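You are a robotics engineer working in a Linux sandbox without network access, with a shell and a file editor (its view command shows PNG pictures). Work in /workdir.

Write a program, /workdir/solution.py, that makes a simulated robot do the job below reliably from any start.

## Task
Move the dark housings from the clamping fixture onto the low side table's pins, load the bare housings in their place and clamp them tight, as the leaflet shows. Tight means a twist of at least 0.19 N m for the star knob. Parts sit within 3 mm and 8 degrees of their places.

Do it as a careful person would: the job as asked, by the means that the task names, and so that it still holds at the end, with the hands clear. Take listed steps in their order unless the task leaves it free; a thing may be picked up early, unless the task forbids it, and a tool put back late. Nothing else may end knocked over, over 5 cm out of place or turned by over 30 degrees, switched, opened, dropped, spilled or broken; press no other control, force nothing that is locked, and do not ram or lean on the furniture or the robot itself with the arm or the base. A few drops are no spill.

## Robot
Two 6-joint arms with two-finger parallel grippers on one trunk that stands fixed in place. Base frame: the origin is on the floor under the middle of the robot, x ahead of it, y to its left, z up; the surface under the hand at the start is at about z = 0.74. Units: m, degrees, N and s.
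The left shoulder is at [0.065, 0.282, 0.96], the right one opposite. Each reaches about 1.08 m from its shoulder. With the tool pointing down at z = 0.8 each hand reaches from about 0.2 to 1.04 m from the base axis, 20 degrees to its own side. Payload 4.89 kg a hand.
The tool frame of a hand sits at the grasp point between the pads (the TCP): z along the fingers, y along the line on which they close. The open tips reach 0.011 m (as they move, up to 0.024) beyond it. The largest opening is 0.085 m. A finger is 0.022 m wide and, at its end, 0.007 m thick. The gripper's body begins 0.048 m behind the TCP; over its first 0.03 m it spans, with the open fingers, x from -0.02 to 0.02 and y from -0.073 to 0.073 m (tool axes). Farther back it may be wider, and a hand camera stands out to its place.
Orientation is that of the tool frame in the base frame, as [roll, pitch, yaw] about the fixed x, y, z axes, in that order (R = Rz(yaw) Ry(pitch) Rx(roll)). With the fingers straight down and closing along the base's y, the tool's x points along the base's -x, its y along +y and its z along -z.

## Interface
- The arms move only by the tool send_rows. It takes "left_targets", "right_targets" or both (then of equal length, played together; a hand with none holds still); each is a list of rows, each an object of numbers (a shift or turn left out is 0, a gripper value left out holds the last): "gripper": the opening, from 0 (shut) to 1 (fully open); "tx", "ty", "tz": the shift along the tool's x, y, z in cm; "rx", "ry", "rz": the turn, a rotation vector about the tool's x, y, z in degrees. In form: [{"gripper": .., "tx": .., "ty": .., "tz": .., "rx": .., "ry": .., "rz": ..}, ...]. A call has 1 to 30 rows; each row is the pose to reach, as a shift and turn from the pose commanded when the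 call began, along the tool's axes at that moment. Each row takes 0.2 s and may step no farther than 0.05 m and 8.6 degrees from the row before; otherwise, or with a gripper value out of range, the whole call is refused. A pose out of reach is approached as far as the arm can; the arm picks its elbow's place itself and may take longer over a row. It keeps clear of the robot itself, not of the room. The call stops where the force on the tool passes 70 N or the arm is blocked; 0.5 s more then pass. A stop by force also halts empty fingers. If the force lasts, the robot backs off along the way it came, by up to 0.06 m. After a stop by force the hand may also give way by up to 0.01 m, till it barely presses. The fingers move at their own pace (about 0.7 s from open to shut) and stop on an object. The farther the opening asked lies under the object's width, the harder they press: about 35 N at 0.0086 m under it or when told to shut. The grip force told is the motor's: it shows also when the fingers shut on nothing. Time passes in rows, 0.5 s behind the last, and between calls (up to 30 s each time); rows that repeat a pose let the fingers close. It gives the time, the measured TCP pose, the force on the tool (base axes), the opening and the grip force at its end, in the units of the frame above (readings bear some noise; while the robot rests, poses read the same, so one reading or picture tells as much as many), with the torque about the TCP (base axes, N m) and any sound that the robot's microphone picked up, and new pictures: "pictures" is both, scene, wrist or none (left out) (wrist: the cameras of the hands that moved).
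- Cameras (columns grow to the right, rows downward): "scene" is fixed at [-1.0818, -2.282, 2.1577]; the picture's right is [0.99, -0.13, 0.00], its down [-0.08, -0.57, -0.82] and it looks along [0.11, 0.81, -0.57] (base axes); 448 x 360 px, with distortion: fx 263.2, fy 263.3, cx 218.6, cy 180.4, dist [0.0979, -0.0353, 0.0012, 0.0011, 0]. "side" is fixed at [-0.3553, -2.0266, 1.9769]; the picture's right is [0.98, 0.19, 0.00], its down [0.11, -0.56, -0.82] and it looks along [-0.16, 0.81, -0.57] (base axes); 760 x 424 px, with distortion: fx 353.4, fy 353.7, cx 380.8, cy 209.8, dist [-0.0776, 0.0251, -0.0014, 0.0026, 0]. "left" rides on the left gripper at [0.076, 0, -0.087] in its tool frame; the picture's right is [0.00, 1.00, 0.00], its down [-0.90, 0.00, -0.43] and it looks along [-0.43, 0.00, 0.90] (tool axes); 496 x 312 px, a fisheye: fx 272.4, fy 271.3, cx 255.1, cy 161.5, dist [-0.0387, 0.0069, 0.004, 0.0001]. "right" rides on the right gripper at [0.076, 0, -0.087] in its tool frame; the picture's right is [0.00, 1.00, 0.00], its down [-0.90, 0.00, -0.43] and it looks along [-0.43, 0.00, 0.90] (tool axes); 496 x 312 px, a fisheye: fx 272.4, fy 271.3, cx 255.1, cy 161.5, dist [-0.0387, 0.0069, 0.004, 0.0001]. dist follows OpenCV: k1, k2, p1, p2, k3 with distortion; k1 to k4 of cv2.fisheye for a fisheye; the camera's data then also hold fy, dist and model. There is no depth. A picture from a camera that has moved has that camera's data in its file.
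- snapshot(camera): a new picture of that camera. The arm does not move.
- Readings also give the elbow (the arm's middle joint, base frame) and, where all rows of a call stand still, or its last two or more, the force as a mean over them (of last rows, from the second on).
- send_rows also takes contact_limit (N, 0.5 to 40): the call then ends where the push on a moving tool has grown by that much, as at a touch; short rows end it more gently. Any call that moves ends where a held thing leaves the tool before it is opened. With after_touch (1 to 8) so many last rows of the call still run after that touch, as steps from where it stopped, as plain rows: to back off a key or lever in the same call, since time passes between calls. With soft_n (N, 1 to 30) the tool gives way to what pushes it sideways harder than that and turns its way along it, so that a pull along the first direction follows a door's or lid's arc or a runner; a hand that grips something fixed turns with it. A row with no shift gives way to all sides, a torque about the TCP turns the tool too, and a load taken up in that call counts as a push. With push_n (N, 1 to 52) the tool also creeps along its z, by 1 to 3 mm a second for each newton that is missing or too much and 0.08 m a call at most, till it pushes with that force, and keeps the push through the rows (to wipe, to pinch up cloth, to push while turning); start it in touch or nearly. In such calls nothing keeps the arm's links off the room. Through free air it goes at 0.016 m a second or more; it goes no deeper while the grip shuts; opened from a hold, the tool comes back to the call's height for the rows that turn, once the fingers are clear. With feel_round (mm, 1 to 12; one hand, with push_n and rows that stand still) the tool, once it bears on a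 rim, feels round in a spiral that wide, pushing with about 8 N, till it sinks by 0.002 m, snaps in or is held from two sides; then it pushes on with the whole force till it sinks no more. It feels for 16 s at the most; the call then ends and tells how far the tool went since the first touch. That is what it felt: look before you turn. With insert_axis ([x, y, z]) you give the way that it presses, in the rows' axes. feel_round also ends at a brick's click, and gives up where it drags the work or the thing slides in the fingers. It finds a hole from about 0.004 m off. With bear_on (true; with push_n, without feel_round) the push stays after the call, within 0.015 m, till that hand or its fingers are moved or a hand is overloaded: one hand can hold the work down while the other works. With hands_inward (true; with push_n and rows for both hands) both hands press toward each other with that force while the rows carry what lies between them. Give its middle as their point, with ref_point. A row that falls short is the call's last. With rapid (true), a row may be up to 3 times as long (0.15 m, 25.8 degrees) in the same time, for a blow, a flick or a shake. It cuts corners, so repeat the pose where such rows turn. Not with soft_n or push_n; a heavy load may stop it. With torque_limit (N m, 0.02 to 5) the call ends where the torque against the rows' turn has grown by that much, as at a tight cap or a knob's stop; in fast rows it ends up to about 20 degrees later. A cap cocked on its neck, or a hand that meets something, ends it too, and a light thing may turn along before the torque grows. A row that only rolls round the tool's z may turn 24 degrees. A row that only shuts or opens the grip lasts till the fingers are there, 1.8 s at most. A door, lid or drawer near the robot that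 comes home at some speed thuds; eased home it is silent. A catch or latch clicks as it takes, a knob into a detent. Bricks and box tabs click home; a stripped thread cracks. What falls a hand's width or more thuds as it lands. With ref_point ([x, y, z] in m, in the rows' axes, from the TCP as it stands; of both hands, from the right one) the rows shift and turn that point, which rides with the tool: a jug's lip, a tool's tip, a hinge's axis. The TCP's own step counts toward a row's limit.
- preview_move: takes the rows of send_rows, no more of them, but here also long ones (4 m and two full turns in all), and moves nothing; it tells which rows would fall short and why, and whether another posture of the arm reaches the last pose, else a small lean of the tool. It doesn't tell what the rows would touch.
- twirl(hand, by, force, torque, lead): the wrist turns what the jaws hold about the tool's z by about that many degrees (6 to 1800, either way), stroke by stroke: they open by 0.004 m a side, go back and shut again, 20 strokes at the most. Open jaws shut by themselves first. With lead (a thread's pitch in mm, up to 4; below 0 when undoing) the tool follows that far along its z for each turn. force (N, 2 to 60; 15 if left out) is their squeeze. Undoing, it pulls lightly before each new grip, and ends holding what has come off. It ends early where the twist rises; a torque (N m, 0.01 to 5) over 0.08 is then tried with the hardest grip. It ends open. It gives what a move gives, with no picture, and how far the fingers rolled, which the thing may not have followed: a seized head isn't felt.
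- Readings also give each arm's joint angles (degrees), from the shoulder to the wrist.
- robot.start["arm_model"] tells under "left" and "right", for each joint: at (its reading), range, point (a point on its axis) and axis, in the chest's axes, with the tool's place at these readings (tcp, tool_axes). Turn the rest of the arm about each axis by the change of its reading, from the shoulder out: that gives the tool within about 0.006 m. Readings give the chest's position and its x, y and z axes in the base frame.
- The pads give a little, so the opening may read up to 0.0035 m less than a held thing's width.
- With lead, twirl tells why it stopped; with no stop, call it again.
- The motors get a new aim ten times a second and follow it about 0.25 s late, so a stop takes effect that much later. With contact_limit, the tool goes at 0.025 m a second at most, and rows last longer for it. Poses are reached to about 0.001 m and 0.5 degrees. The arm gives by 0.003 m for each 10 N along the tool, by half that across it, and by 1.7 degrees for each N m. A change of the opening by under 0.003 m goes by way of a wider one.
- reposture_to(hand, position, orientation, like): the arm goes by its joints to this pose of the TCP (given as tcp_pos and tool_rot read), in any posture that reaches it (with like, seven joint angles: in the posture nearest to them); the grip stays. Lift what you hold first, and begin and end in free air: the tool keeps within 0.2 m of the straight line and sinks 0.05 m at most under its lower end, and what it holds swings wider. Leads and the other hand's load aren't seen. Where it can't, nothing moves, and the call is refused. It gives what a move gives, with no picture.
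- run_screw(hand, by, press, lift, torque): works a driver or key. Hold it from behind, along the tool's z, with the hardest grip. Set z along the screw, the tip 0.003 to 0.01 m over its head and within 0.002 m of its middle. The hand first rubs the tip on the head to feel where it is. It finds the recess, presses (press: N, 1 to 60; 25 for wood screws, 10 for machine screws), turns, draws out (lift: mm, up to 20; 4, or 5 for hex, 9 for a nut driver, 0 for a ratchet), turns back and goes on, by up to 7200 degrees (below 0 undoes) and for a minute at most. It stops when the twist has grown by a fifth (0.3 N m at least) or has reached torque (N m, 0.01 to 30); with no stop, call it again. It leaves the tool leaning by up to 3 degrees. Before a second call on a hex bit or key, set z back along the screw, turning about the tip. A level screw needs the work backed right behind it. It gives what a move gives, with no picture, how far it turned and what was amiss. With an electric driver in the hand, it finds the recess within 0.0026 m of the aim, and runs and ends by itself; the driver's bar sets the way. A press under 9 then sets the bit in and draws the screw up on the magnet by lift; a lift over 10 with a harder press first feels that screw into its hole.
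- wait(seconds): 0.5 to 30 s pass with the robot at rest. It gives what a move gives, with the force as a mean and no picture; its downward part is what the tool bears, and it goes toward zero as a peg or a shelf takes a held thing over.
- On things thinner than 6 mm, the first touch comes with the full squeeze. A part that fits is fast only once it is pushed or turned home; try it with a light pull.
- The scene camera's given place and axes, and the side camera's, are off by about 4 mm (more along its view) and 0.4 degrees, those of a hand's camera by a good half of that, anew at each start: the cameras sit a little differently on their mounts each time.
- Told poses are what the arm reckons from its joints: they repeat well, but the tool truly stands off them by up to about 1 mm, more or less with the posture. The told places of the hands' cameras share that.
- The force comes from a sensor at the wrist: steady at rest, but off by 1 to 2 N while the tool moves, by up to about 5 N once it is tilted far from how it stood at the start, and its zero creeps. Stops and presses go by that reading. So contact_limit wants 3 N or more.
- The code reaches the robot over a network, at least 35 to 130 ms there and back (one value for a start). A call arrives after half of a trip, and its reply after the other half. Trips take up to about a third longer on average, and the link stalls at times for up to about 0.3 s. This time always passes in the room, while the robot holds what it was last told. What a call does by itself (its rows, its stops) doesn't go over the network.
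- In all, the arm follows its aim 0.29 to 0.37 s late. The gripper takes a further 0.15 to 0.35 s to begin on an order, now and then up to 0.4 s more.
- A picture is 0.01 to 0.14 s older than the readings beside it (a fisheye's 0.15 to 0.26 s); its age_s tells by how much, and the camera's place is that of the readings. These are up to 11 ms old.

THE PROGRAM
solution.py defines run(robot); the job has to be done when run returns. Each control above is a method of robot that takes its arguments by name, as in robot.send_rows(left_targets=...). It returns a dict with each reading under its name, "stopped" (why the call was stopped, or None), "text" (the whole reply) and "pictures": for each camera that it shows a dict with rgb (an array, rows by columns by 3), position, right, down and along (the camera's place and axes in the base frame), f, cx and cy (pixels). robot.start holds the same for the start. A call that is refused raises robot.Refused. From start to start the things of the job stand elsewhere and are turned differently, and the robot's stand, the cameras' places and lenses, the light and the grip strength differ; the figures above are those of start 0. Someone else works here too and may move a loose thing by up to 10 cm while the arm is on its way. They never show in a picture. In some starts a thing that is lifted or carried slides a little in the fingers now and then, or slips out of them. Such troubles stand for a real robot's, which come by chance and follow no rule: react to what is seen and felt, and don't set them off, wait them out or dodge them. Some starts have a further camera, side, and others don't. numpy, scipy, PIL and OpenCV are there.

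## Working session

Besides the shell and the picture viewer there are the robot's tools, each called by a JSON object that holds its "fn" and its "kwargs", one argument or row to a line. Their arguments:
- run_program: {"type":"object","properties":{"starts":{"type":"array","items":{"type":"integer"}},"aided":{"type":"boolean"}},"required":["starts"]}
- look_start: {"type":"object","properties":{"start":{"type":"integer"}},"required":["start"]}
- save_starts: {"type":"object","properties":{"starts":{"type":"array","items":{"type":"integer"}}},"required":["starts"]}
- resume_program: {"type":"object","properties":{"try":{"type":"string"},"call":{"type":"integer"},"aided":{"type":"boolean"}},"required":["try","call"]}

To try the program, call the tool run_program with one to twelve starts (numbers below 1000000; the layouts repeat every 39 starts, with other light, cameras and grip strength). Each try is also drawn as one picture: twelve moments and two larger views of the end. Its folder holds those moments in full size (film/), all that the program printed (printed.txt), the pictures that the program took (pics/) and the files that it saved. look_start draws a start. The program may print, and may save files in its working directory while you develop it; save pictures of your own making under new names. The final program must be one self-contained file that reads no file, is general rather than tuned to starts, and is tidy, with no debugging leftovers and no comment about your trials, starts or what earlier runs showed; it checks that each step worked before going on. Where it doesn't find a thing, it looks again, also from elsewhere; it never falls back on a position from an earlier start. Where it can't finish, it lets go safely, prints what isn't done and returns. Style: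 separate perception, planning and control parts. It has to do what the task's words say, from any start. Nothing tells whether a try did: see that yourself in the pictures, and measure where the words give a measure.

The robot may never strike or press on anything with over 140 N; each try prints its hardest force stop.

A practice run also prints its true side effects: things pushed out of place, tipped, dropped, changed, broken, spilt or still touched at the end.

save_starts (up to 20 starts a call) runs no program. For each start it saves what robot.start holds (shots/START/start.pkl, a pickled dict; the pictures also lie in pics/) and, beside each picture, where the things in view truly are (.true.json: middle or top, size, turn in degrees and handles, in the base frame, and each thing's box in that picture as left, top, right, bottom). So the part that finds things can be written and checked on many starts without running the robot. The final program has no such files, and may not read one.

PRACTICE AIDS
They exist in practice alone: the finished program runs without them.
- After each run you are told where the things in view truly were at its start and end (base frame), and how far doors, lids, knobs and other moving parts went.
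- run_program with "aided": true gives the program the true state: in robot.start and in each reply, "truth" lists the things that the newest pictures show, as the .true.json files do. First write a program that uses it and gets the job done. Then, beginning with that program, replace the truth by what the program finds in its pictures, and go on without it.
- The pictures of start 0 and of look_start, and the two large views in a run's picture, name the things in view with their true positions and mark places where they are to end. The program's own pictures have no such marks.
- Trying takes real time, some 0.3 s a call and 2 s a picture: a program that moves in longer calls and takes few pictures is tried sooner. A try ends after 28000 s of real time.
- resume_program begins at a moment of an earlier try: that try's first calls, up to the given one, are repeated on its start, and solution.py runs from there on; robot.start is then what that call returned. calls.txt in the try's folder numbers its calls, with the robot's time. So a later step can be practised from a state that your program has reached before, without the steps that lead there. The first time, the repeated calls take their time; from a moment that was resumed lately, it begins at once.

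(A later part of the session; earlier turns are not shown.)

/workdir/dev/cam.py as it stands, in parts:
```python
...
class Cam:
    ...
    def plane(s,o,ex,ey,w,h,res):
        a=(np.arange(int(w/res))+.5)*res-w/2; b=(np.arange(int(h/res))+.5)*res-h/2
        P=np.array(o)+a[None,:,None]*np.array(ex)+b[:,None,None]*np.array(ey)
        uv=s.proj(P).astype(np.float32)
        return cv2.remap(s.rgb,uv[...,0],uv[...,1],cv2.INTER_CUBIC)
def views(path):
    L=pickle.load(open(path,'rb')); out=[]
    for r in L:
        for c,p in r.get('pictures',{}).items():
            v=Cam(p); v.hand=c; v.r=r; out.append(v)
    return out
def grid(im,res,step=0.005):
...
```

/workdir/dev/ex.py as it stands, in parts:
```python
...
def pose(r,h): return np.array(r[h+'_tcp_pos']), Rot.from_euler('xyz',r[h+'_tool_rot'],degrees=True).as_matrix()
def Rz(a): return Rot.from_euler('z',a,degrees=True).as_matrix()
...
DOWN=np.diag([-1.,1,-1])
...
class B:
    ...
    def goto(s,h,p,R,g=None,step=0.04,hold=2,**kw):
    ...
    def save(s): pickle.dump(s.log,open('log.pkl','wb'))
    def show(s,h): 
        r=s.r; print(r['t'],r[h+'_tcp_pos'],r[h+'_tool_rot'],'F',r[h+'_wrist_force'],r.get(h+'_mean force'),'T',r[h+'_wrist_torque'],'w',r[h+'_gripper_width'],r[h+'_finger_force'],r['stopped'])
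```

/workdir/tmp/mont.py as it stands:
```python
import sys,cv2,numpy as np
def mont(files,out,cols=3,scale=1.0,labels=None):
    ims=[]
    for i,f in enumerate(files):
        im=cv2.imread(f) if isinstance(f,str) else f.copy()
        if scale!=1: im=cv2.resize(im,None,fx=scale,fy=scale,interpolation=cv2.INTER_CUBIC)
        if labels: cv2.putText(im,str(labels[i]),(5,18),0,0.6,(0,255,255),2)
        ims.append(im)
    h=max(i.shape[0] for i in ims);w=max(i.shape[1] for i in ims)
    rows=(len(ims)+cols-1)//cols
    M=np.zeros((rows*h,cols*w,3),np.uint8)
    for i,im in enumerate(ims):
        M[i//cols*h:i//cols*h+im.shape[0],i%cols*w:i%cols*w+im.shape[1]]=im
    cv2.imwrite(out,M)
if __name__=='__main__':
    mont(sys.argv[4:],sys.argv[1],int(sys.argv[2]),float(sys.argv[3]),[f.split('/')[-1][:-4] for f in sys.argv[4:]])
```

{"fn": "run_program", "kwargs": {
  "starts": [0],
  "aided": true
}}

```text
start 0: the program ran to its end; ended at 108 s after 47 calls; force stops 0; side effects: none; picture: runs/006_start0/film.png
truly, at the start (base frame, m): small bare housing middle [0.74, 0.067, 0.782], turned -169.0 degrees; small dark housing middle [0.737, -0.34, 0.782], turned 125.0 degrees; small bare housing middle [0.734, 0.215, 0.782], turned 136.0 degrees; small dark housing middle [0.446, -0.266, 0.782], turned 91.0 degrees; small bare housing middle [0.707, -0.061, 0.782], turned -129.0 degrees; small dark housing middle [0.438, 0.011, 0.782], turned -105.0 degrees; small bare housing middle [0.571, 0.086, 0.782], turned 130.0 degrees; small dark housing middle [0.58, -0.184, 0.796], turned -95.0 degrees; clamp spider middle [0.508, 0.292, 0.75], turned -136.0 degrees; star knob middle [0.515, -0.628, 0.75], turned 131.0 degrees
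truly, at the end (base frame, m): small bare housing middle [0.74, 0.067, 0.782], turned -169.0 degrees; small dark housing middle [0.737, -0.34, 0.782], turned 125.0 degrees; small bare housing middle [0.734, 0.215, 0.782], turned 136.0 degrees; small dark housing middle [0.547, -0.325, 0.851], turned -90.0 degrees; small bare housing middle [0.625, -0.048, 0.808], turned 90.0 degrees; small dark housing middle [0.438, 0.011, 0.782], turned -105.0 degrees; small bare housing middle [0.525, -0.048, 0.808], turned 90.0 degrees; small dark housing middle [0.643, -0.325, 0.851], turned -90.0 degrees; clamp spider middle [0.508, 0.292, 0.75], turned -136.0 degrees; star knob middle [0.515, -0.628, 0.75], turned 131.0 degrees; leaflet middle [0.911, -0.069, 0.873], turned -88.0 degrees
s much as was asked; the commanded pose now lies on the row's line, as far along as the tool got
77.9 [0.5249, -0.049, 0.8321] [179.9, 0.0, -90.1] F [0.0, 0.4, -1.8] None T [-0.05, -0.01, 0.01] w 0.0516 34.5 stopped in row 9 (right hand): the force on the tool changed by as much as was asked; the commanded pose now lies on the row's line, as far along as the tool got
short 0.0010999999999999899
80.0 [0.5249, -0.049, 0.8321] [179.9, 0.0, -90.1] F [0.1, 0.3, 0.2] [-0.05, 0.45, -0.11] T [-0.07, 0.0, 0.01] w 0.0721 0.0 None
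82.1 [0.5243, -0.0494, 1.0002] [179.9, 0.0, -90.1] F [-0.3, 0.7, 0.0] [-0.37, 0.14, 0.0] T [-0.11, -0.06, 0.0] w 0.0721 0.1 None
[{'name': 'small bare housing', 'centre': [0.525, -0.048, 0.808], 'size': [0.094, 0.056, 0.084], 'yaw': 90.0, 'tilt': 0, 'foot_top_z': [0.766, 0.85]}]
86.0 [0.7074, -0.0583, 0.8654] [179.8, 0.1, -129.2] F [0.2, 0.0, 0.0] [0.39, -0.03, -0.44] T [-0.01, 0.02, 0.01] w 0.0721 0.0 None
87.9 [0.7083, -0.0598, 0.7949] [179.8, 0.1, -129.2] F [0.1, 0.0, 0.0] [0.21, 0.2, -0.06] T [-0.01, -0.01, 0.01] w 0.0721 0.0 None
89.8 [0.7085, -0.0596, 0.795] [-180.0, -0.2, -128.6] F [0.0, 0.1, -0.4] [-0.04, 0.02, -0.32] T [-0.05, 0.0, 0.02] w 0.0496 33.5 None
92.7 [0.7074, -0.0589, 0.9795] [-179.9, -0.1, -129.2] F [0.1, 0.2, -3.4] [-0.39, 0.05, -3.2] T [-0.03, 0.01, 0.0] w 0.0496 33.9 None
99.6 [0.6245, -0.0488, 0.8713] [179.8, 0.0, 90.1] F [0.4, 0.0, -3.1] [0.37, -0.03, -3.3] T [-0.02, 0.04, 0.01] w 0.0496 33.8 None
101.1 [0.626, -0.0488, 0.8408] [-179.7, -0.1, 90.1] F [-0.2, 0.3, -2.9] [-0.14, 0.14, -3.0] T [-0.07, -0.04, 0.01] w 0.0496 33.8 None
STOPPED stopped in row 10 (right hand): the force on the tool changed by as much as was asked; the commanded pose now lies on the row's line, as far along as the tool got
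103.6 [0.6248, -0.05, 0.8212] [-180.0, 0.0, 90.1] F [0.1, -0.3, -1.9] [0.64, -5.35, 6.02] T [-0.01, -0.07, 0.01] w 0.0496 33.5 stopped in row 10 (right hand): the force on the tool changed by as much as was asked; the commanded pose now lies on the row's line, as far along as the tool got
short 0.00019999999999997797
106.1 [0.6248, -0.05, 0.8211] [-180.0, 0.0, 90.1] F [0.1, 0.1, -0.1] [-0.07, -0.22, -0.34] T [-0.02, 0.01, 0.0] w 0.0724 0.0 None
108.2 [0.6248, -0.0499, 0.9998] [-180.0, 0.0, 90.1] F [0.0, 0.0, -0.4] [-0.19, -0.21, -0.2] T [-0.01, -0.02, 0.0] w 0.0724 0.0 None
[{'name': 'small bare housing', 'centre': [0.625, -0.048, 0.808], 'size': [0.094, 0.056, 0.084], 'yaw': 90.0, 'tilt': 0, 'foot_top_z': [0.766, 0.85]}]
```

```bash
cd /workdir; cut -c1-150 runs/006_start0/printed.txt | head -32; python3 - <<'E'
import sys,glob,cv2,pickle; sys.path.insert(0,'tmp')
from mont import mont
L=pickle.load(open('runs/006_start0/log.pkl','rb'))
ims=[]
for r in L:
    for c,p in r.get('pictures',{}).items(): ims.append(cv2.rotate(p['rgb'][...,::-1].copy(),cv2.ROTATE_180))
print(len(ims))
k=(0,2,4,5,11,12,18,25,26)
mont([ims[i] for i in k],'tmp/a.png',3,1.1,k)
E
```

```text
8.1 [0.4456, -0.2677, 0.8753] [180.0, 0.3, -89.0] F [-0.1, 0.0, 0.1] [0.49, 0.14, -0.22] T [-0.01, -0.02, 0.01] w 0.0853 0.0 None
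10.0 [0.4474, -0.2676, 0.8074] [-179.1, -0.2, -88.9] F [0.0, 2.6, 7.5] [-0.17, 1.3, 7.65] T [-0.01, -0.36, 0.09] w 0.086 2.1 None
12.4 [0.448, -0.2683, 0.8094] [179.9, 0.1, -89.0] F [3.4, 1.6, 18.7] [3.5, 1.21, 18.59] T [-0.07, -0.1, 0.0] w 0.0516 34.2 None
15.1 [0.4453, -0.2688, 0.9736] [179.2, 0.1, -89.0] F [0.3, -0.3, -3.2] [-0.33, -0.27, -3.12] T [0.03, 0.05, -0.02] w 0.0516 33.5 None
23.8 [0.5469, -0.3228, 0.9229] [180.0, 0.4, 89.9] F [0.3, -0.1, -3.5] [0.27, -0.18, -3.46] T [0.01, 0.03, 0.0] w 0.0516 33.6 None
25.3 [0.5484, -0.323, 0.8933] [179.9, -0.1, 89.9] F [0.4, 0.3, -3.3] [0.45, 0.15, -3.43] T [-0.05, 0.05, 0.0] w 0.0516 33.7 None
STOPPED stopped in row 7 (right hand): the force on the tool changed by as much as was asked; the commanded pose now lies on the row's line, as far al
27.4 [0.5473, -0.3231, 0.8783] [-180.0, -0.1, 90.4] F [-0.2, -0.1, -3.1] None T [0.01, 0.01, 0.0] w 0.0516 33.8 stopped in row 7 (right hand): the for
short 0.005299999999999971
29.4 [0.5473, -0.3231, 0.8783] [-180.0, -0.1, 90.4] F [0.0, -0.2, -0.1] [-0.08, -0.07, -0.45] T [0.02, -0.01, 0.01] w 0.0721 0.0 None
31.3 [0.5472, -0.323, 0.9998] [-180.0, -0.1, 90.4] F [0.3, 0.1, -0.2] [-0.18, 0.01, 0.05] T [-0.02, 0.04, -0.01] w 0.0721 0.2 None
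[{'name': 'small dark housing', 'centre': [0.547, -0.325, 0.851], 'size': [0.094, 0.056, 0.084], 'yaw': -90.0, 'tilt': 0, 'foot_top_z': [0.809, 0.893]
39.7 [0.5808, -0.181, 0.8894] [-179.7, 0.4, -94.7] F [0.4, 0.0, -0.2] [0.57, 0.09, -0.53] T [-0.01, 0.06, 0.0] w 0.0721 0.0 None
41.5 [0.5798, -0.1818, 0.819] [179.7, -0.1, -95.2] F [0.2, -0.2, -0.4] [0.28, -0.03, -0.5] T [0.03, 0.02, -0.01] w 0.0721 0.0 None
43.4 [0.5798, -0.1823, 0.8191] [-179.9, -0.2, -94.7] F [-1.0, -0.3, -0.2] [-0.44, 0.13, 0.1] T [0.03, -0.03, 0.0] w 0.0516 34.6 None
46.1 [0.5803, -0.183, 0.9795] [179.9, -0.1, -95.2] F [0.1, -0.3, -2.8] [-0.23, -0.02, -2.71] T [0.03, 0.01, -0.01] w 0.0516 34.9 None
49.6 [0.6433, -0.3232, 0.9232] [-179.8, -0.2, -89.9] F [0.2, -0.1, -3.2] [0.13, 0.03, -3.45] T [0.0, 0.01, 0.01] w 0.0516 34.3 None
51.1 [0.6445, -0.3232, 0.893] [-179.9, 0.3, -90.4] F [0.3, 0.5, -3.1] [0.27, 0.37, -3.41] T [-0.08, 0.04, 0.0] w 0.0516 34.8 None
STOPPED stopped in row 10 (right hand): the force on the tool changed by as much as was asked; the commanded pose now lies on the row's line, as far a
53.7 [0.6438, -0.3234, 0.8742] [180.0, -0.1, -89.9] F [-1.0, 0.1, -2.2] None T [0.0, -0.02, 0.01] w 0.0516 34.6 stopped in row 10 (right hand): the fo
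short 0.0011999999999999789
55.8 [0.6438, -0.3234, 0.8742] [180.0, -0.1, -89.9] F [-0.3, 0.2, -0.3] [-0.43, 0.19, -0.52] T [-0.03, -0.05, 0.01] w 0.0728 0.0 None
57.7 [0.6436, -0.3233, 1.0002] [180.0, -0.1, -89.9] F [-0.1, -0.2, -0.3] [-0.26, -0.04, 0.02] T [0.02, -0.01, 0.0] w 0.0728 0.0 None
[{'name': 'small dark housing', 'centre': [0.643, -0.325, 0.851], 'size': [0.094, 0.056, 0.084], 'yaw': -90.0, 'tilt': 0, 'foot_top_z': [0.809, 0.893]
62.8 [0.5723, 0.0833, 0.8749] [179.9, 0.0, -49.9] F [0.1, 0.0, 0.2] [0.25, 0.21, -0.26] T [0.0, 0.01, 0.0] w 0.0732 0.1 None
64.7 [0.5726, 0.0838, 0.8046] [179.9, 0.0, -49.9] F [0.1, 0.3, 0.4] [0.19, 0.3, -0.05] T [-0.06, 0.01, 0.01] w 0.0728 0.1 None
67.1 [0.5719, 0.0849, 0.806] [179.9, -0.1, -50.1] F [0.2, -0.5, 2.6] [0.08, -0.18, 1.53] T [-0.09, -0.01, 0.04] w 0.0516 35.0 None
69.8 [0.5717, 0.0843, 0.9795] [-179.9, -0.1, -50.1] F [0.4, 0.2, -3.3] [0.23, -0.08, -3.08] T [-0.03, 0.05, 0.0] w 0.0516 34.9 None
74.0 [0.5255, -0.0507, 0.8813] [179.8, -0.3, -89.9] F [0.3, 0.2, -2.9] [0.14, 0.25, -3.22] T [-0.04, 0.04, 0.01] w 0.0516 34.5 None
75.4 [0.5248, -0.0503, 0.8506] [-179.7, 0.0, -89.9] F [-0.4, 0.1, -3.1] [0.02, 0.11, -3.17] T [-0.03, -0.06, 0.02] w 0.0516 34.5 None
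STOPPED stopped in row 9 (right hand): the force on the tool changed by as much as was asked; the commanded pose now lies on the row's line, as far al
77.9 [0.5249, -0.049, 0.8321] [179.9, 0.0, -90.1] F [0.0, 0.4, -1.8] None T [-0.05, -0.01, 0.01] w 0.0516 34.5 stopped in row 9 (right hand): the forc
28
```

View /workdir/tmp/a.png

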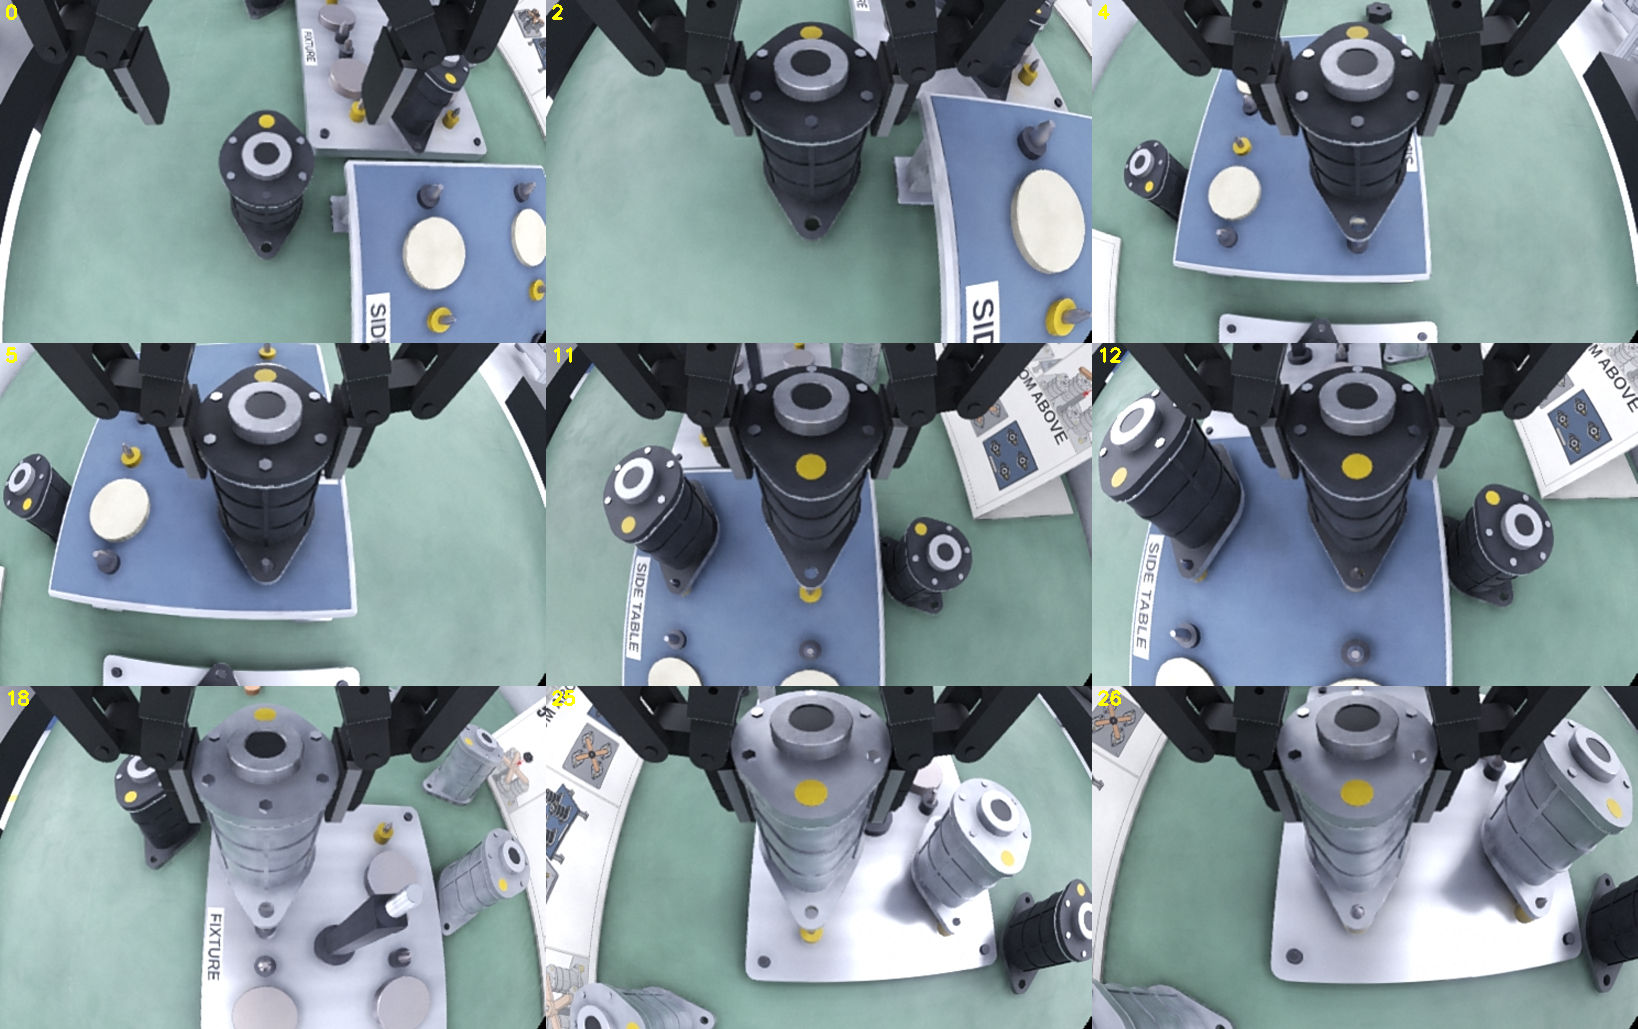

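View /workdir/runs/006_start0/film.png

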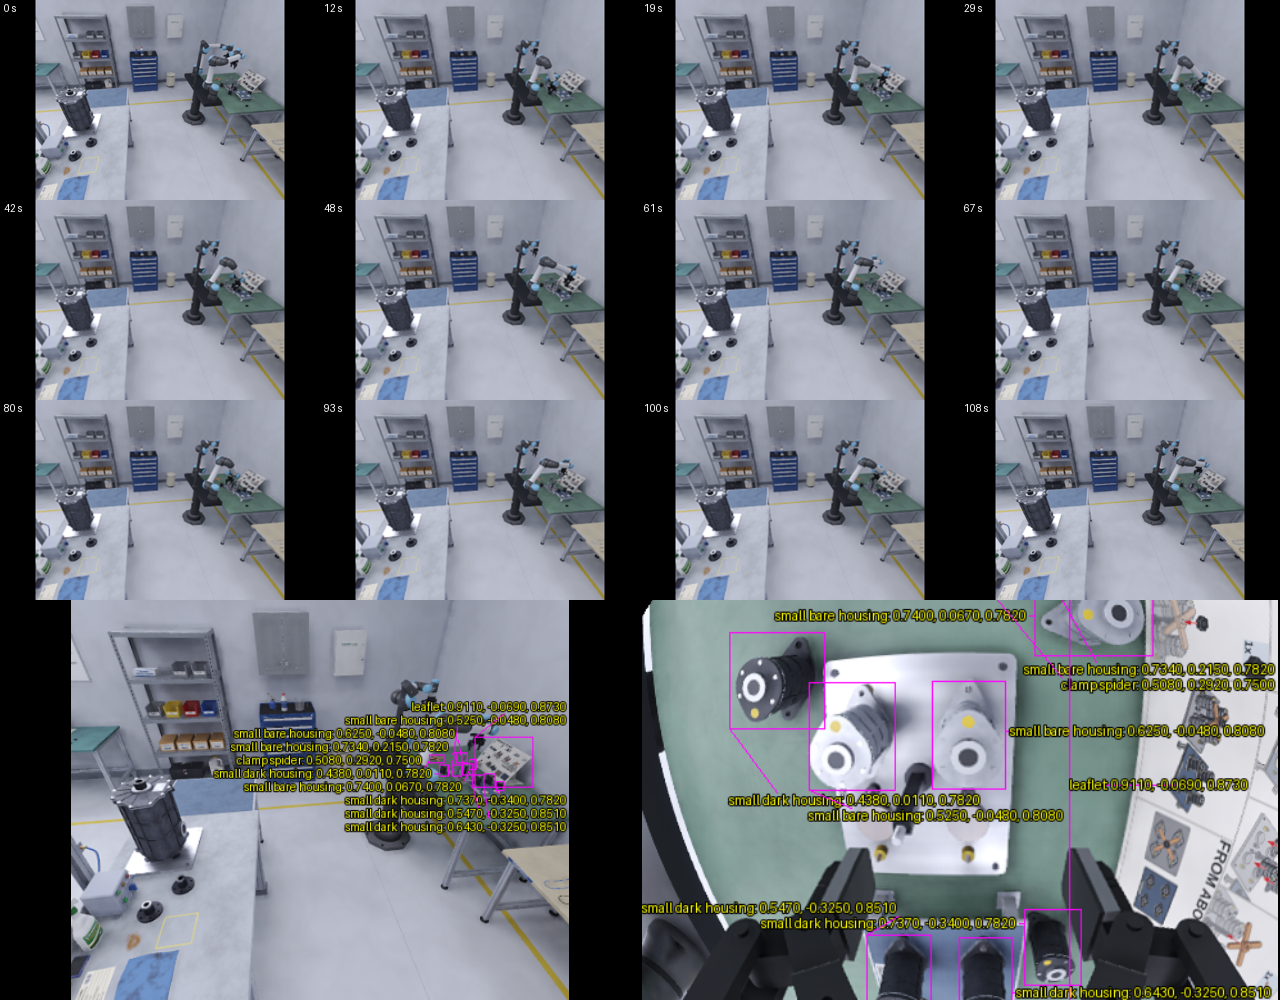

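```bash
cd /workdir
cat > tmp/m4.py <<'E'
import sys; sys.path[:0]=['dev','tmp']
from cam import *; from mont import mont
V=views('runs/005_start0/log.pkl')
def ax(a): a=np.radians(a); return np.array([np.cos(a),np.sin(a),0]),np.array([-np.sin(a),np.cos(a),0])
Z=np.array([0,0,1.]); r=0.00025
ex,ey=ax(-136+45+90); c=np.array([0.445,0.238,0])
ims=[grid(V[26].plane(c+Z*0.76,ex,-ey,.18,.18,r),r),grid(V[25].plane(c+Z*0.752,ex,-ey,.18,.18,r),r)]
ims.append(cv2.resize(cv2.rotate(V[27].rgb[...,::-1],cv2.ROTATE_180)[100:312,100:400],None,fx=2.4,fy=2.4,interpolation=cv2.INTER_CUBIC))
ims.append(cv2.resize(cv2.rotate(V[16].rgb[...,::-1],cv2.ROTATE_180)[100:200,0:100],None,fx=5,fy=5,interpolation=cv2.INTER_CUBIC))
mont(ims,'tmp/a.png',2)
E
python3 tmp/m4.py
cat > solution.py <<'E'
import sys; sys.path.insert(0,'/workdir/dev')
from ex import *
def run(robot):
    b=B(robot); h='right'
    def U(a): return np.array([np.cos(np.radians(a)),np.sin(np.radians(a)),0])
    def T(a): return Rz(a)@DOWN
    Z=np.array([0,0,1.])
    def turn(p,a0,a1):
        n=int(abs(a1-a0)/150)+1
        for i in range(1,n+1): b.goto(h,p,T(a0+(a1-a0)*i/n))
    cur=[-90]
    def move(c,yaw,psi,pad,tyaw,tpsi,dz=0.065,err=(0,0,0)):
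        p=np.array(c)-U(yaw)*0.002+Z*(dz-0.042)
        turn([p[0],p[1],1.0],cur[0],psi)
        b.goto(h,p+Z*0.07,T(psi),pictures='wrist'); b.show(h)
        b.goto(h,p,T(psi),step=0.02); b.show(h)
        b.goto(h,p,T(psi),g=0,hold=5); b.show(h)
        b.goto(h,[p[0],p[1],0.98],T(psi),step=0.03,hold=4); b.show(h)
        q=np.array(pad)+Z*dz+err
        turn([q[0],q[1],0.98],psi,tpsi); cur[0]=tpsi
        b.goto(h,q+Z*0.05,T(tpsi),step=0.02,pictures='wrist'); b.show(h)
        b.goto(h,q+Z*0.02,T(tpsi),step=0.02); b.show(h)
        b.goto(h,q-Z*0.004,T(tpsi),step=0.003,contact_limit=10,pictures='wrist'); b.show(h); print('short',b.r[h+'_tcp_pos'][2]-q[2])
        p,R=pose(b.r,h)
        b.goto(h,p,R,g=0.85,hold=4); b.show(h)
        b.goto(h,[p[0],p[1],1.0],R,pictures='wrist'); b.show(h)
        print([t for t in b.r['truth'] if np.linalg.norm(np.array(t['centre'][:2])-q[:2])<0.03])
    move([0.74,0.067,0.782],-169,11,[0.625,-0.15,0.766],-90,90,dz=0.058)
    move([0.734,0.215,0.782],136,-44,[0.525,-0.15,0.766],-90,90,dz=0.052)
    b.goto(h,[0.5,0.2,1.05],T(44),pictures='wrist'); print([t for t in b.r['truth'] if 'housing' not in t['name']])
    b.save()
E
```

```text
(no output)
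```

View /workdir/tmp/a.png

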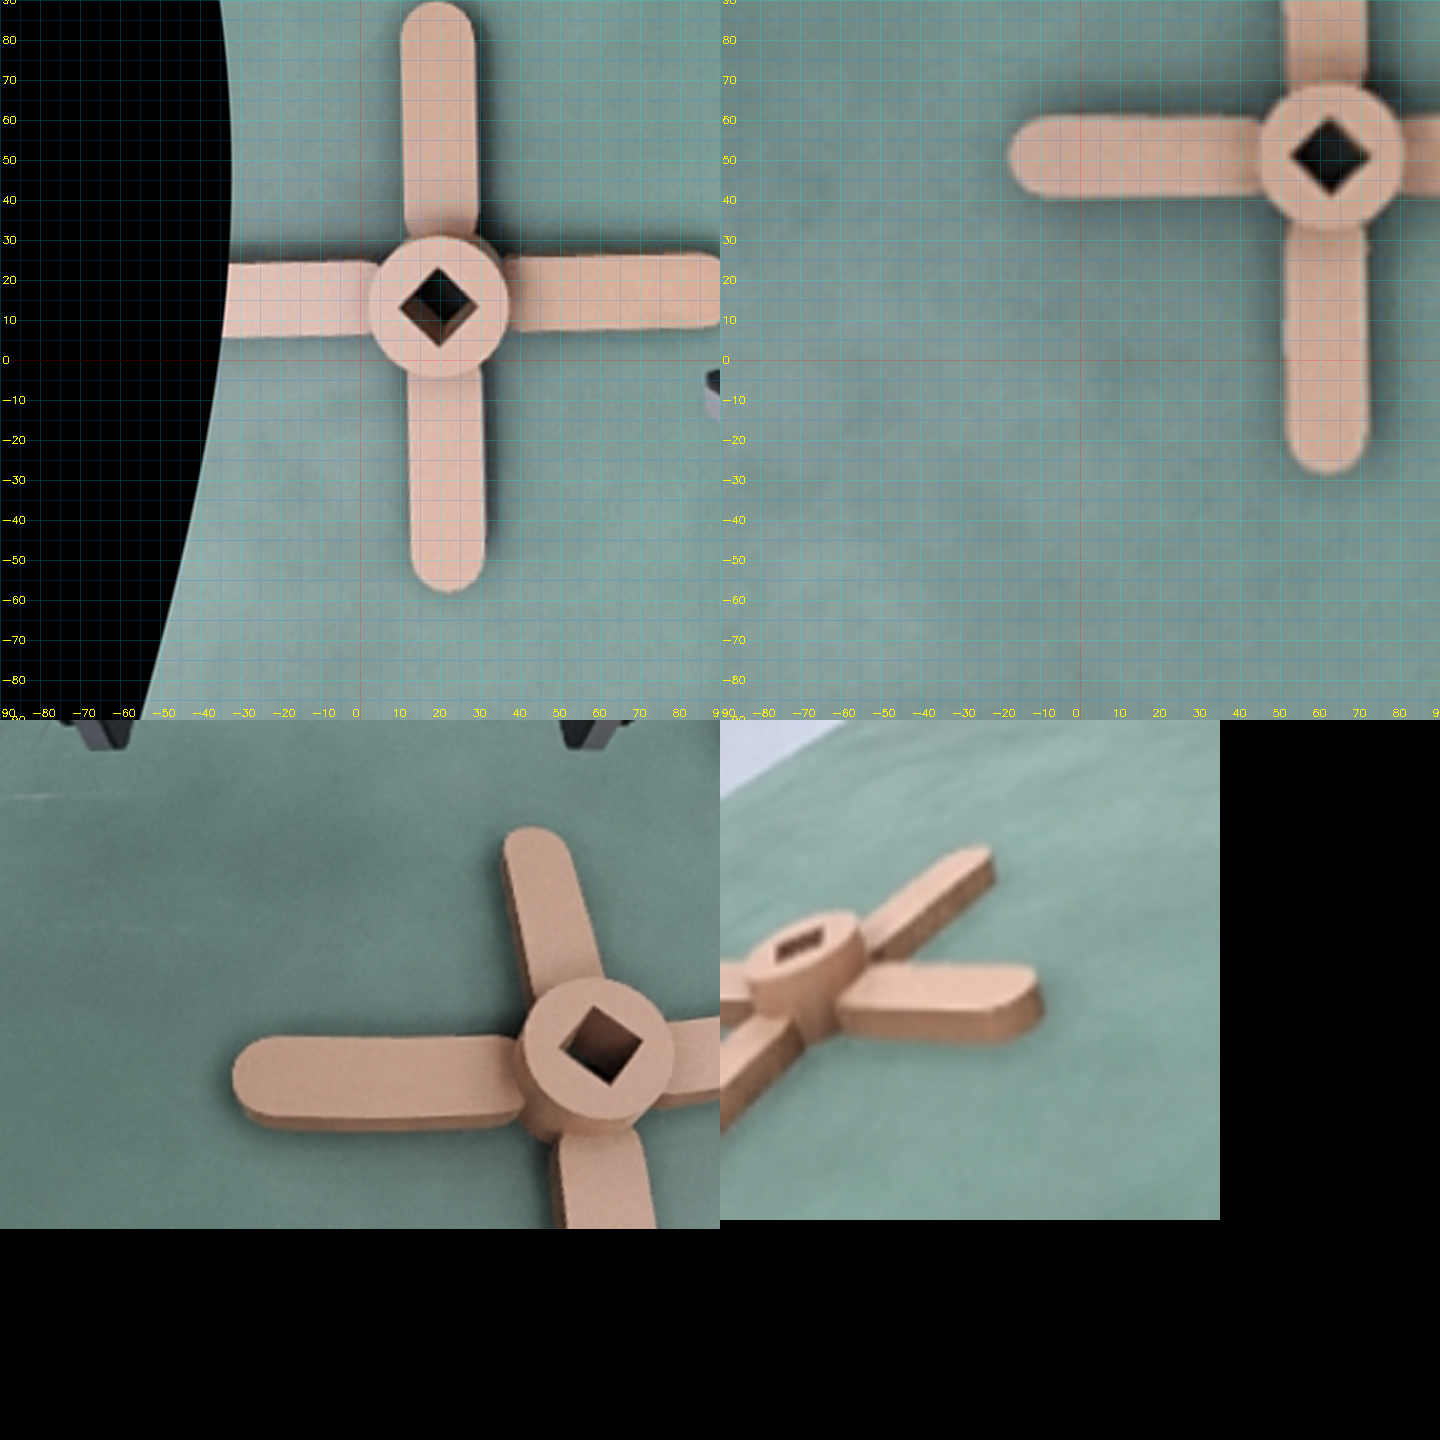

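{"fn": "resume_program", "kwargs": {
  "try": "runs/006_start0",
  "call": 47,
  "aided": true
}}

```text
start 0: the program ran to its end; ended at 165 s after 23 calls; force stops 0; side effects: none; picture: runs/007_start0/film.png
truly, at the start (base frame, m): small bare housing middle [0.74, 0.067, 0.782], turned -169.0 degrees; small dark housing middle [0.737, -0.34, 0.782], turned 125.0 degrees; small bare housing middle [0.734, 0.215, 0.782], turned 136.0 degrees; small dark housing middle [0.446, -0.266, 0.782], turned 91.0 degrees; small bare housing middle [0.707, -0.061, 0.782], turned -129.0 degrees; small dark housing middle [0.438, 0.011, 0.782], turned -105.0 degrees; small bare housing middle [0.571, 0.086, 0.782], turned 130.0 degrees; small dark housing middle [0.58, -0.184, 0.796], turned -95.0 degrees; clamp spider middle [0.508, 0.292, 0.75], turned -136.0 degrees; star knob middle [0.515, -0.628, 0.75], turned 131.0 degrees
truly, at the end (base frame, m): small bare housing middle [0.625, -0.152, 0.808], turned -90.0 degrees; small dark housing middle [0.737, -0.34, 0.782], turned 125.0 degrees; small bare housing middle [0.525, -0.152, 0.808], turned -90.0 degrees; small dark housing middle [0.547, -0.325, 0.851], turned -90.0 degrees; small bare housing middle [0.625, -0.048, 0.808], turned 90.0 degrees; small dark housing middle [0.438, 0.011, 0.782], turned -105.0 degrees; small bare housing middle [0.525, -0.048, 0.808], turned 90.0 degrees; small dark housing middle [0.643, -0.325, 0.851], turned -90.0 degrees; clamp spider middle [0.508, 0.292, 0.75], turned -136.0 degrees; star knob middle [0.515, -0.628, 0.75], turned 131.0 degrees
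 [0.625, -0.1503, 0.8231] [-180.0, 0.2, -90.1] F [-0.3, -0.6, 4.3] [-0.37, -0.58, 4.32] T [-0.01, 0.18, 0.02] w 0.0524 32.8 None
short -0.0009000000000000119
134.4 [0.6249, -0.1503, 0.8232] [-179.8, 0.2, -90.1] F [0.0, -0.1, 0.0] [0.04, 0.05, -0.24] T [0.0, -0.02, 0.02] w 0.0728 0.1 None
136.4 [0.6242, -0.1503, 0.9972] [-179.9, 0.2, -90.1] F [0.2, 0.2, 0.0] [0.02, 0.02, 0.22] T [-0.06, 0.01, 0.0] w 0.0728 0.0 None
[{'name': 'small bare housing', 'centre': [0.625, -0.152, 0.808], 'size': [0.094, 0.056, 0.084], 'yaw': -90.0, 'tilt': 0, 'foot_top_z': [0.766, 0.85]}]
141.6 [0.7269, 0.1899, 0.9184] [179.6, 0.1, 144.2] F [0.2, 0.2, 0.1] None T [-0.04, 0.01, 0.0] w 0.0728 0.0 None
144.2 [0.7336, 0.2123, 0.7915] [179.9, 0.0, 136.0] F [0.0, 0.0, 0.2] [0.05, -0.15, 0.02] T [-0.02, -0.02, 0.0] w 0.0728 0.0 None
145.7 [0.7337, 0.2123, 0.7914] [179.9, 0.0, 136.0] F [-0.5, -0.8, 0.1] None T [0.02, -0.01, 0.02] w 0.0492 33.9 None
146.7 [0.7326, 0.2112, 0.8182] [179.6, 0.0, 136.0] F [0.0, 0.2, -3.3] None T [-0.04, -0.03, 0.0] w 0.0492 34.0 None
153.6 [0.5252, -0.15, 0.8676] [-179.8, 0.0, -90.0] F [-0.2, -0.2, -3.3] [0.1, 0.08, -3.27] T [0.04, -0.03, 0.02] w 0.0492 33.9 None
155.0 [0.5247, -0.1496, 0.8379] [179.6, 0.0, -90.0] F [0.3, -0.2, -3.0] [0.41, -0.04, -3.14] T [0.02, 0.03, 0.02] w 0.0492 33.3 None
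STOPPED stopped in row 10 (right hand): the force on the tool changed by as much as was asked; the commanded pose now lies on the row's line, as far along as the tool got
157.6 [0.525, -0.1498, 0.8175] [-180.0, 0.1, -90.0] F [-0.3, 0.1, -2.4] [-0.97, 0.18, 6.63] T [-0.01, -0.03, 0.01] w 0.0492 34.0 stopped in row 10 (right hand): the force on the tool changed by as much as was asked; the commanded pose now lies on the row's line, as far along as the tool got
short -0.000500000000000056
159.7 [0.5251, -0.1498, 0.8175] [-180.0, 0.1, -90.0] F [-0.2, 0.0, -0.1] [-0.14, -0.07, -0.24] T [-0.01, -0.04, 0.01] w 0.0721 0.1 None
161.8 [0.5247, -0.1502, 1.0004] [-180.0, 0.1, -90.0] F [-0.1, 0.0, 0.0] [-0.4, -0.21, 0.22] T [-0.01, -0.03, 0.0] w 0.0721 0.0 None
[{'name': 'small bare housing', 'centre': [0.525, -0.152, 0.808], 'size': [0.094, 0.056, 0.084], 'yaw': -90.0, 'tilt': 0, 'foot_top_z': [0.766, 0.85]}]
[{'name': 'clamp spider', 'centre': [0.508, 0.292, 0.75], 'size': [0.12, 0.12, 0.02], 'yaw': -136.0, 'tilt': 0, 'foot_top_z': [0.74, 0.76]}, {'name': 'star knob', 'centre': [0.515, -0.628, 0.75], 'size': [0.04, 0.034, 0.02], 'yaw': 131.0, 'tilt': 0, 'foot_top_z': [0.74, 0.76]}]
```

```bash
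cd /workdir; tail -3 runs/007_start0/calls.txt
cat > solution.py <<'E'
import sys; sys.path.insert(0,'/workdir/dev')
from ex import *
def run(robot):
    b=B(robot); h='right'
    def T(a): return Rz(a)@DOWN
    Z=np.array([0,0,1.])
    def fine(p,R,**kw):
        b.goto(h,p,R,hold=3); p1,R1=pose(b.r,h); b.goto(h,p,R,hold=3,**kw)
    p=np.array([0.508,0.292,0.74+0.023]); R=T(44)
    b.goto(h,p+Z*0.07,R,g=0.85,pictures='wrist'); b.show(h)
    print([t for t in b.r['truth'] if 'spider' in t['name']])
    fine(p,R); b.show(h)
    b.goto(h,p,R,g=0,hold=5,pictures='wrist'); b.show(h)
    b.goto(h,p+Z*0.2,R,hold=4,pictures='wrist'); b.show(h)
    print([t for t in b.r['truth'] if 'spider' in t['name']])
    q=np.array([0.575,-0.1,0.85+0.023]); R=T(0)
    b.goto(h,q+Z*0.09,R)
    fine(q+Z*0.055,R,pictures='wrist'); b.show(h)
    b.goto(h,q-Z*0.004,R,step=0.003,contact_limit=10,pictures='wrist'); b.show(h)
    p,R=pose(b.r,h)
    b.goto(h,p,R,g=0.85,hold=4); b.show(h)
    b.goto(h,[p[0],p[1],0.96],R,pictures='wrist'); b.show(h)
    print([t for t in b.r['truth'] if 'spider' in t['name']])
    p=np.array([0.515,-0.628,0.74+0.025]); R=T(131-120)
    b.goto(h,[p[0],p[1],1.0],R)
    b.goto(h,p+Z*0.07,R,g=0.7,pictures='wrist'); b.show(h)
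    print([t for t in b.r['truth'] if 'knob' in t['name']])
    fine(p,R); b.show(h)
    b.goto(h,p,R,g=0,hold=5,pictures='wrist'); b.show(h)
    b.goto(h,p+Z*0.22,R,hold=4,pictures='wrist'); b.show(h)
    print([t for t in b.r['truth'] if 'knob' in t['name']])
    q=np.array([0.575,-0.1,0.884+0.025]); R=T(0)
    b.goto(h,q+Z*0.07,R)
    fine(q+Z*0.02,R,pictures='wrist'); b.show(h)
    b.goto(h,q-Z*0.02,R,step=0.002,contact_limit=5,pictures='wrist'); b.show(h)
    print([t for t in b.r['truth'] if 'knob' in t['name']])
    b.save()
E
```

```text
68 159.7 s send_rows
69 161.8 s send_rows
70 164.7 s send_rows
```

{"fn": "resume_program", "kwargs": {
  "try": "runs/007_start0",
  "call": 70,
  "aided": true
}}

```text
start 0: the program ran to its end; ended at 215 s after 21 calls; force stops 0; side effects: co knob is still touched; picture: runs/008_start0/film.png
truly, at the start (base frame, m): small bare housing middle [0.74, 0.067, 0.782], turned -169.0 degrees; small dark housing middle [0.737, -0.34, 0.782], turned 125.0 degrees; small bare housing middle [0.734, 0.215, 0.782], turned 136.0 degrees; small dark housing middle [0.446, -0.266, 0.782], turned 91.0 degrees; small bare housing middle [0.707, -0.061, 0.782], turned -129.0 degrees; small dark housing middle [0.438, 0.011, 0.782], turned -105.0 degrees; small bare housing middle [0.571, 0.086, 0.782], turned 130.0 degrees; small dark housing middle [0.58, -0.184, 0.796], turned -95.0 degrees; clamp spider middle [0.508, 0.292, 0.75], turned -136.0 degrees; star knob middle [0.515, -0.628, 0.75], turned 131.0 degrees
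truly, at the end (base frame, m): small bare housing middle [0.625, -0.152, 0.808], turned -90.0 degrees; small dark housing middle [0.737, -0.34, 0.782], turned 125.0 degrees; small bare housing middle [0.525, -0.152, 0.808], turned -90.0 degrees; small dark housing middle [0.547, -0.325, 0.851], turned -90.0 degrees; small bare housing middle [0.625, -0.048, 0.808], turned 90.0 degrees; small dark housing middle [0.438, 0.011, 0.782], turned -105.0 degrees; small bare housing middle [0.525, -0.048, 0.808], turned 90.0 degrees; small dark housing middle [0.643, -0.325, 0.851], turned -90.0 degrees; clamp spider middle [0.575, -0.1, 0.86], turned -180.0 degrees; star knob middle [0.575, -0.1, 0.888], turned 120.0 degrees; leaflet middle [0.911, -0.069, 0.873], turned -88.0 degrees
284] [180.0, 0.1, 179.9] F [0.4, 0.5, -1.8] [0.31, 0.32, -1.82] T [-0.1, 0.04, 0.02] w 0.05 33.8 None
STOPPED stopped in row 22 (right hand): the force on the tool changed by as much as was asked; the commanded pose now lies on the row's line, as far along as the tool got
186.1 [0.5752, -0.1001, 0.8728] [-180.0, 0.1, -179.6] F [0.5, 0.0, -0.5] [-1.2, -0.67, 6.76] T [0.07, 0.01, -0.02] w 0.0496 34.6 stopped in row 22 (right hand): the force on the tool changed by as much as was asked; the commanded pose now lies on the row's line, as far along as the tool got
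188.4 [0.5752, -0.1001, 0.8728] [-180.0, 0.1, -179.6] F [0.3, -0.1, 0.2] [0.39, -0.06, 0.25] T [0.0, 0.02, 0.01] w 0.0724 0.1 None
190.0 [0.5752, -0.1002, 0.96] [-180.0, 0.1, -179.6] F [-0.4, -0.3, -0.1] [-0.49, -0.12, 0.08] T [0.02, -0.07, -0.01] w 0.0724 0.0 None
[{'name': 'clamp spider', 'centre': [0.575, -0.1, 0.86], 'size': [0.12, 0.12, 0.02], 'yaw': -180.0, 'tilt': 0, 'foot_top_z': [0.85, 0.87]}]
196.0 [0.5149, -0.6269, 0.835] [179.9, -0.2, -169.0] F [0.4, -0.3, 0.2] [0.42, -0.28, -0.35] T [0.02, 0.04, 0.01] w 0.0592 0.0 None
[{'name': 'star knob', 'centre': [0.515, -0.628, 0.75], 'size': [0.04, 0.034, 0.02], 'yaw': 131.0, 'tilt': 0, 'foot_top_z': [0.74, 0.76]}]
199.1 [0.5148, -0.6284, 0.7653] [179.9, -0.2, -169.0] F [0.4, 0.3, 0.0] [0.27, 0.27, 0.18] T [-0.06, 0.04, 0.01] w 0.0592 0.0 None
201.0 [0.5155, -0.6271, 0.7646] [-179.9, 0.3, -169.0] F [0.5, 0.3, 0.3] [0.36, 0.3, 0.31] T [-0.06, 0.04, 0.02] w 0.0344 35.1 None
203.7 [0.5153, -0.6277, 0.9852] [-180.0, -0.1, -169.0] F [0.8, 0.5, -0.5] [0.34, 0.62, -0.28] T [-0.09, 0.11, 0.0] w 0.0344 35.4 None
[{'name': 'star knob', 'centre': [0.515, -0.628, 0.971], 'size': [0.04, 0.034, 0.02], 'yaw': 131.0, 'tilt': 1, 'foot_top_z': [0.96, 0.981]}]
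210.7 [0.5751, -0.0998, 0.9286] [179.9, -0.1, 180.0] F [0.2, 0.0, -0.5] [0.06, -0.04, -0.22] T [-0.04, 0.01, 0.02] w 0.0344 34.6 None
STOPPED stopped in row 16 (right hand): the force on the tool changed by as much as was asked; the commanded pose now lies on the row's line, as far along as the tool got
214.5 [0.5751, -0.1002, 0.9024] [-179.9, 0.3, 180.0] F [0.1, 0.5, 0.3] None T [-0.09, -0.01, 0.03] w 0.0344 34.6 stopped in row 16 (right hand): the force on the tool changed by as much as was asked; the commanded pose now lies on the row's line, as far along as the tool got
[{'name': 'star knob', 'centre': [0.575, -0.1, 0.888], 'size': [0.04, 0.034, 0.02], 'yaw': 120.0, 'tilt': 0, 'foot_top_z': [0.878, 0.898]}]
```

```bash
cd /workdir; cut -c1-150 runs/008_start0/printed.txt | head -8; cat > solution.py <<'E'
import sys; sys.path.insert(0,'/workdir/dev')
from ex import *
def run(robot):
    b=B(robot); h='right'
    for i in range(5):
        b.r=robot.twirl(hand=h,by=900,force=15,torque=0.3,lead=1.25)
        print([l for l in b.r['text'].split('\n') if not l.startswith(('left','chest'))]); print({k:v for k,v in b.r.items() if not k.startswith(('left','chest','right_','text','truth'))})
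        r=robot.snapshot(camera='right'); b.log.append(r)
        print([t for t in r['truth'] if 'knob' in t['name']])
        if b.r['stopped']: break
    b.save()
E
python3 - <<'E'
import sys,glob,cv2,pickle; sys.path.insert(0,'tmp')
from mont import mont
L=pickle.load(open('runs/008_start0/log.pkl','rb'))
ims=[]
for r in L:
    for c,p in r.get('pictures',{}).items(): ims.append(cv2.rotate(p['rgb'][...,::-1].copy(),cv2.ROTATE_180))
print(len(ims))
k=(0,1,3,4,5,6,7,9,10)
mont([ims[i] for i in k],'tmp/a.png',3,1.1,k)
E
```

```text
166.9 [0.509, 0.2921, 0.8324] [-179.9, 0.0, -135.9] F [0.1, 0.5, -0.4] [0.22, 0.72, -0.68] T [-0.09, 0.01, 0.0] w 0.0721 0.0 None
[{'name': 'clamp spider', 'centre': [0.508, 0.292, 0.75], 'size': [0.12, 0.12, 0.02], 'yaw': -136.0, 'tilt': 0, 'foot_top_z': [0.74, 0.76]}]
170.1 [0.5076, 0.2918, 0.7634] [179.8, 0.1, -135.9] F [0.3, 0.1, -0.4] [0.24, 0.01, -0.28] T [-0.02, 0.04, 0.0] w 0.0721 0.1 None
171.9 [0.5085, 0.2922, 0.7628] [179.9, 0.0, -135.9] F [-0.1, 0.0, 0.0] [0.07, -0.44, 0.39] T [-0.01, -0.05, 0.0] w 0.05 34.1 None
174.6 [0.5071, 0.293, 0.9626] [-179.8, -0.2, -135.9] F [0.2, 0.1, -2.0] [0.15, -0.15, -1.79] T [-0.04, 0.02, -0.01] w 0.05 34.3 None
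[{'name': 'clamp spider', 'centre': [0.507, 0.293, 0.95], 'size': [0.12, 0.12, 0.02], 'yaw': -136.0, 'tilt': 0, 'foot_top_z': [0.939, 0.96]}]
180.6 [0.575, -0.1002, 0.9284] [180.0, 0.1, 179.9] F [0.4, 0.5, -1.8] [0.31, 0.32, -1.82] T [-0.1, 0.04, 0.02] w 0.05 33.8 None
STOPPED stopped in row 22 (right hand): the force on the tool changed by as much as was asked; the commanded pose now lies on the row's line, as far a
11
```

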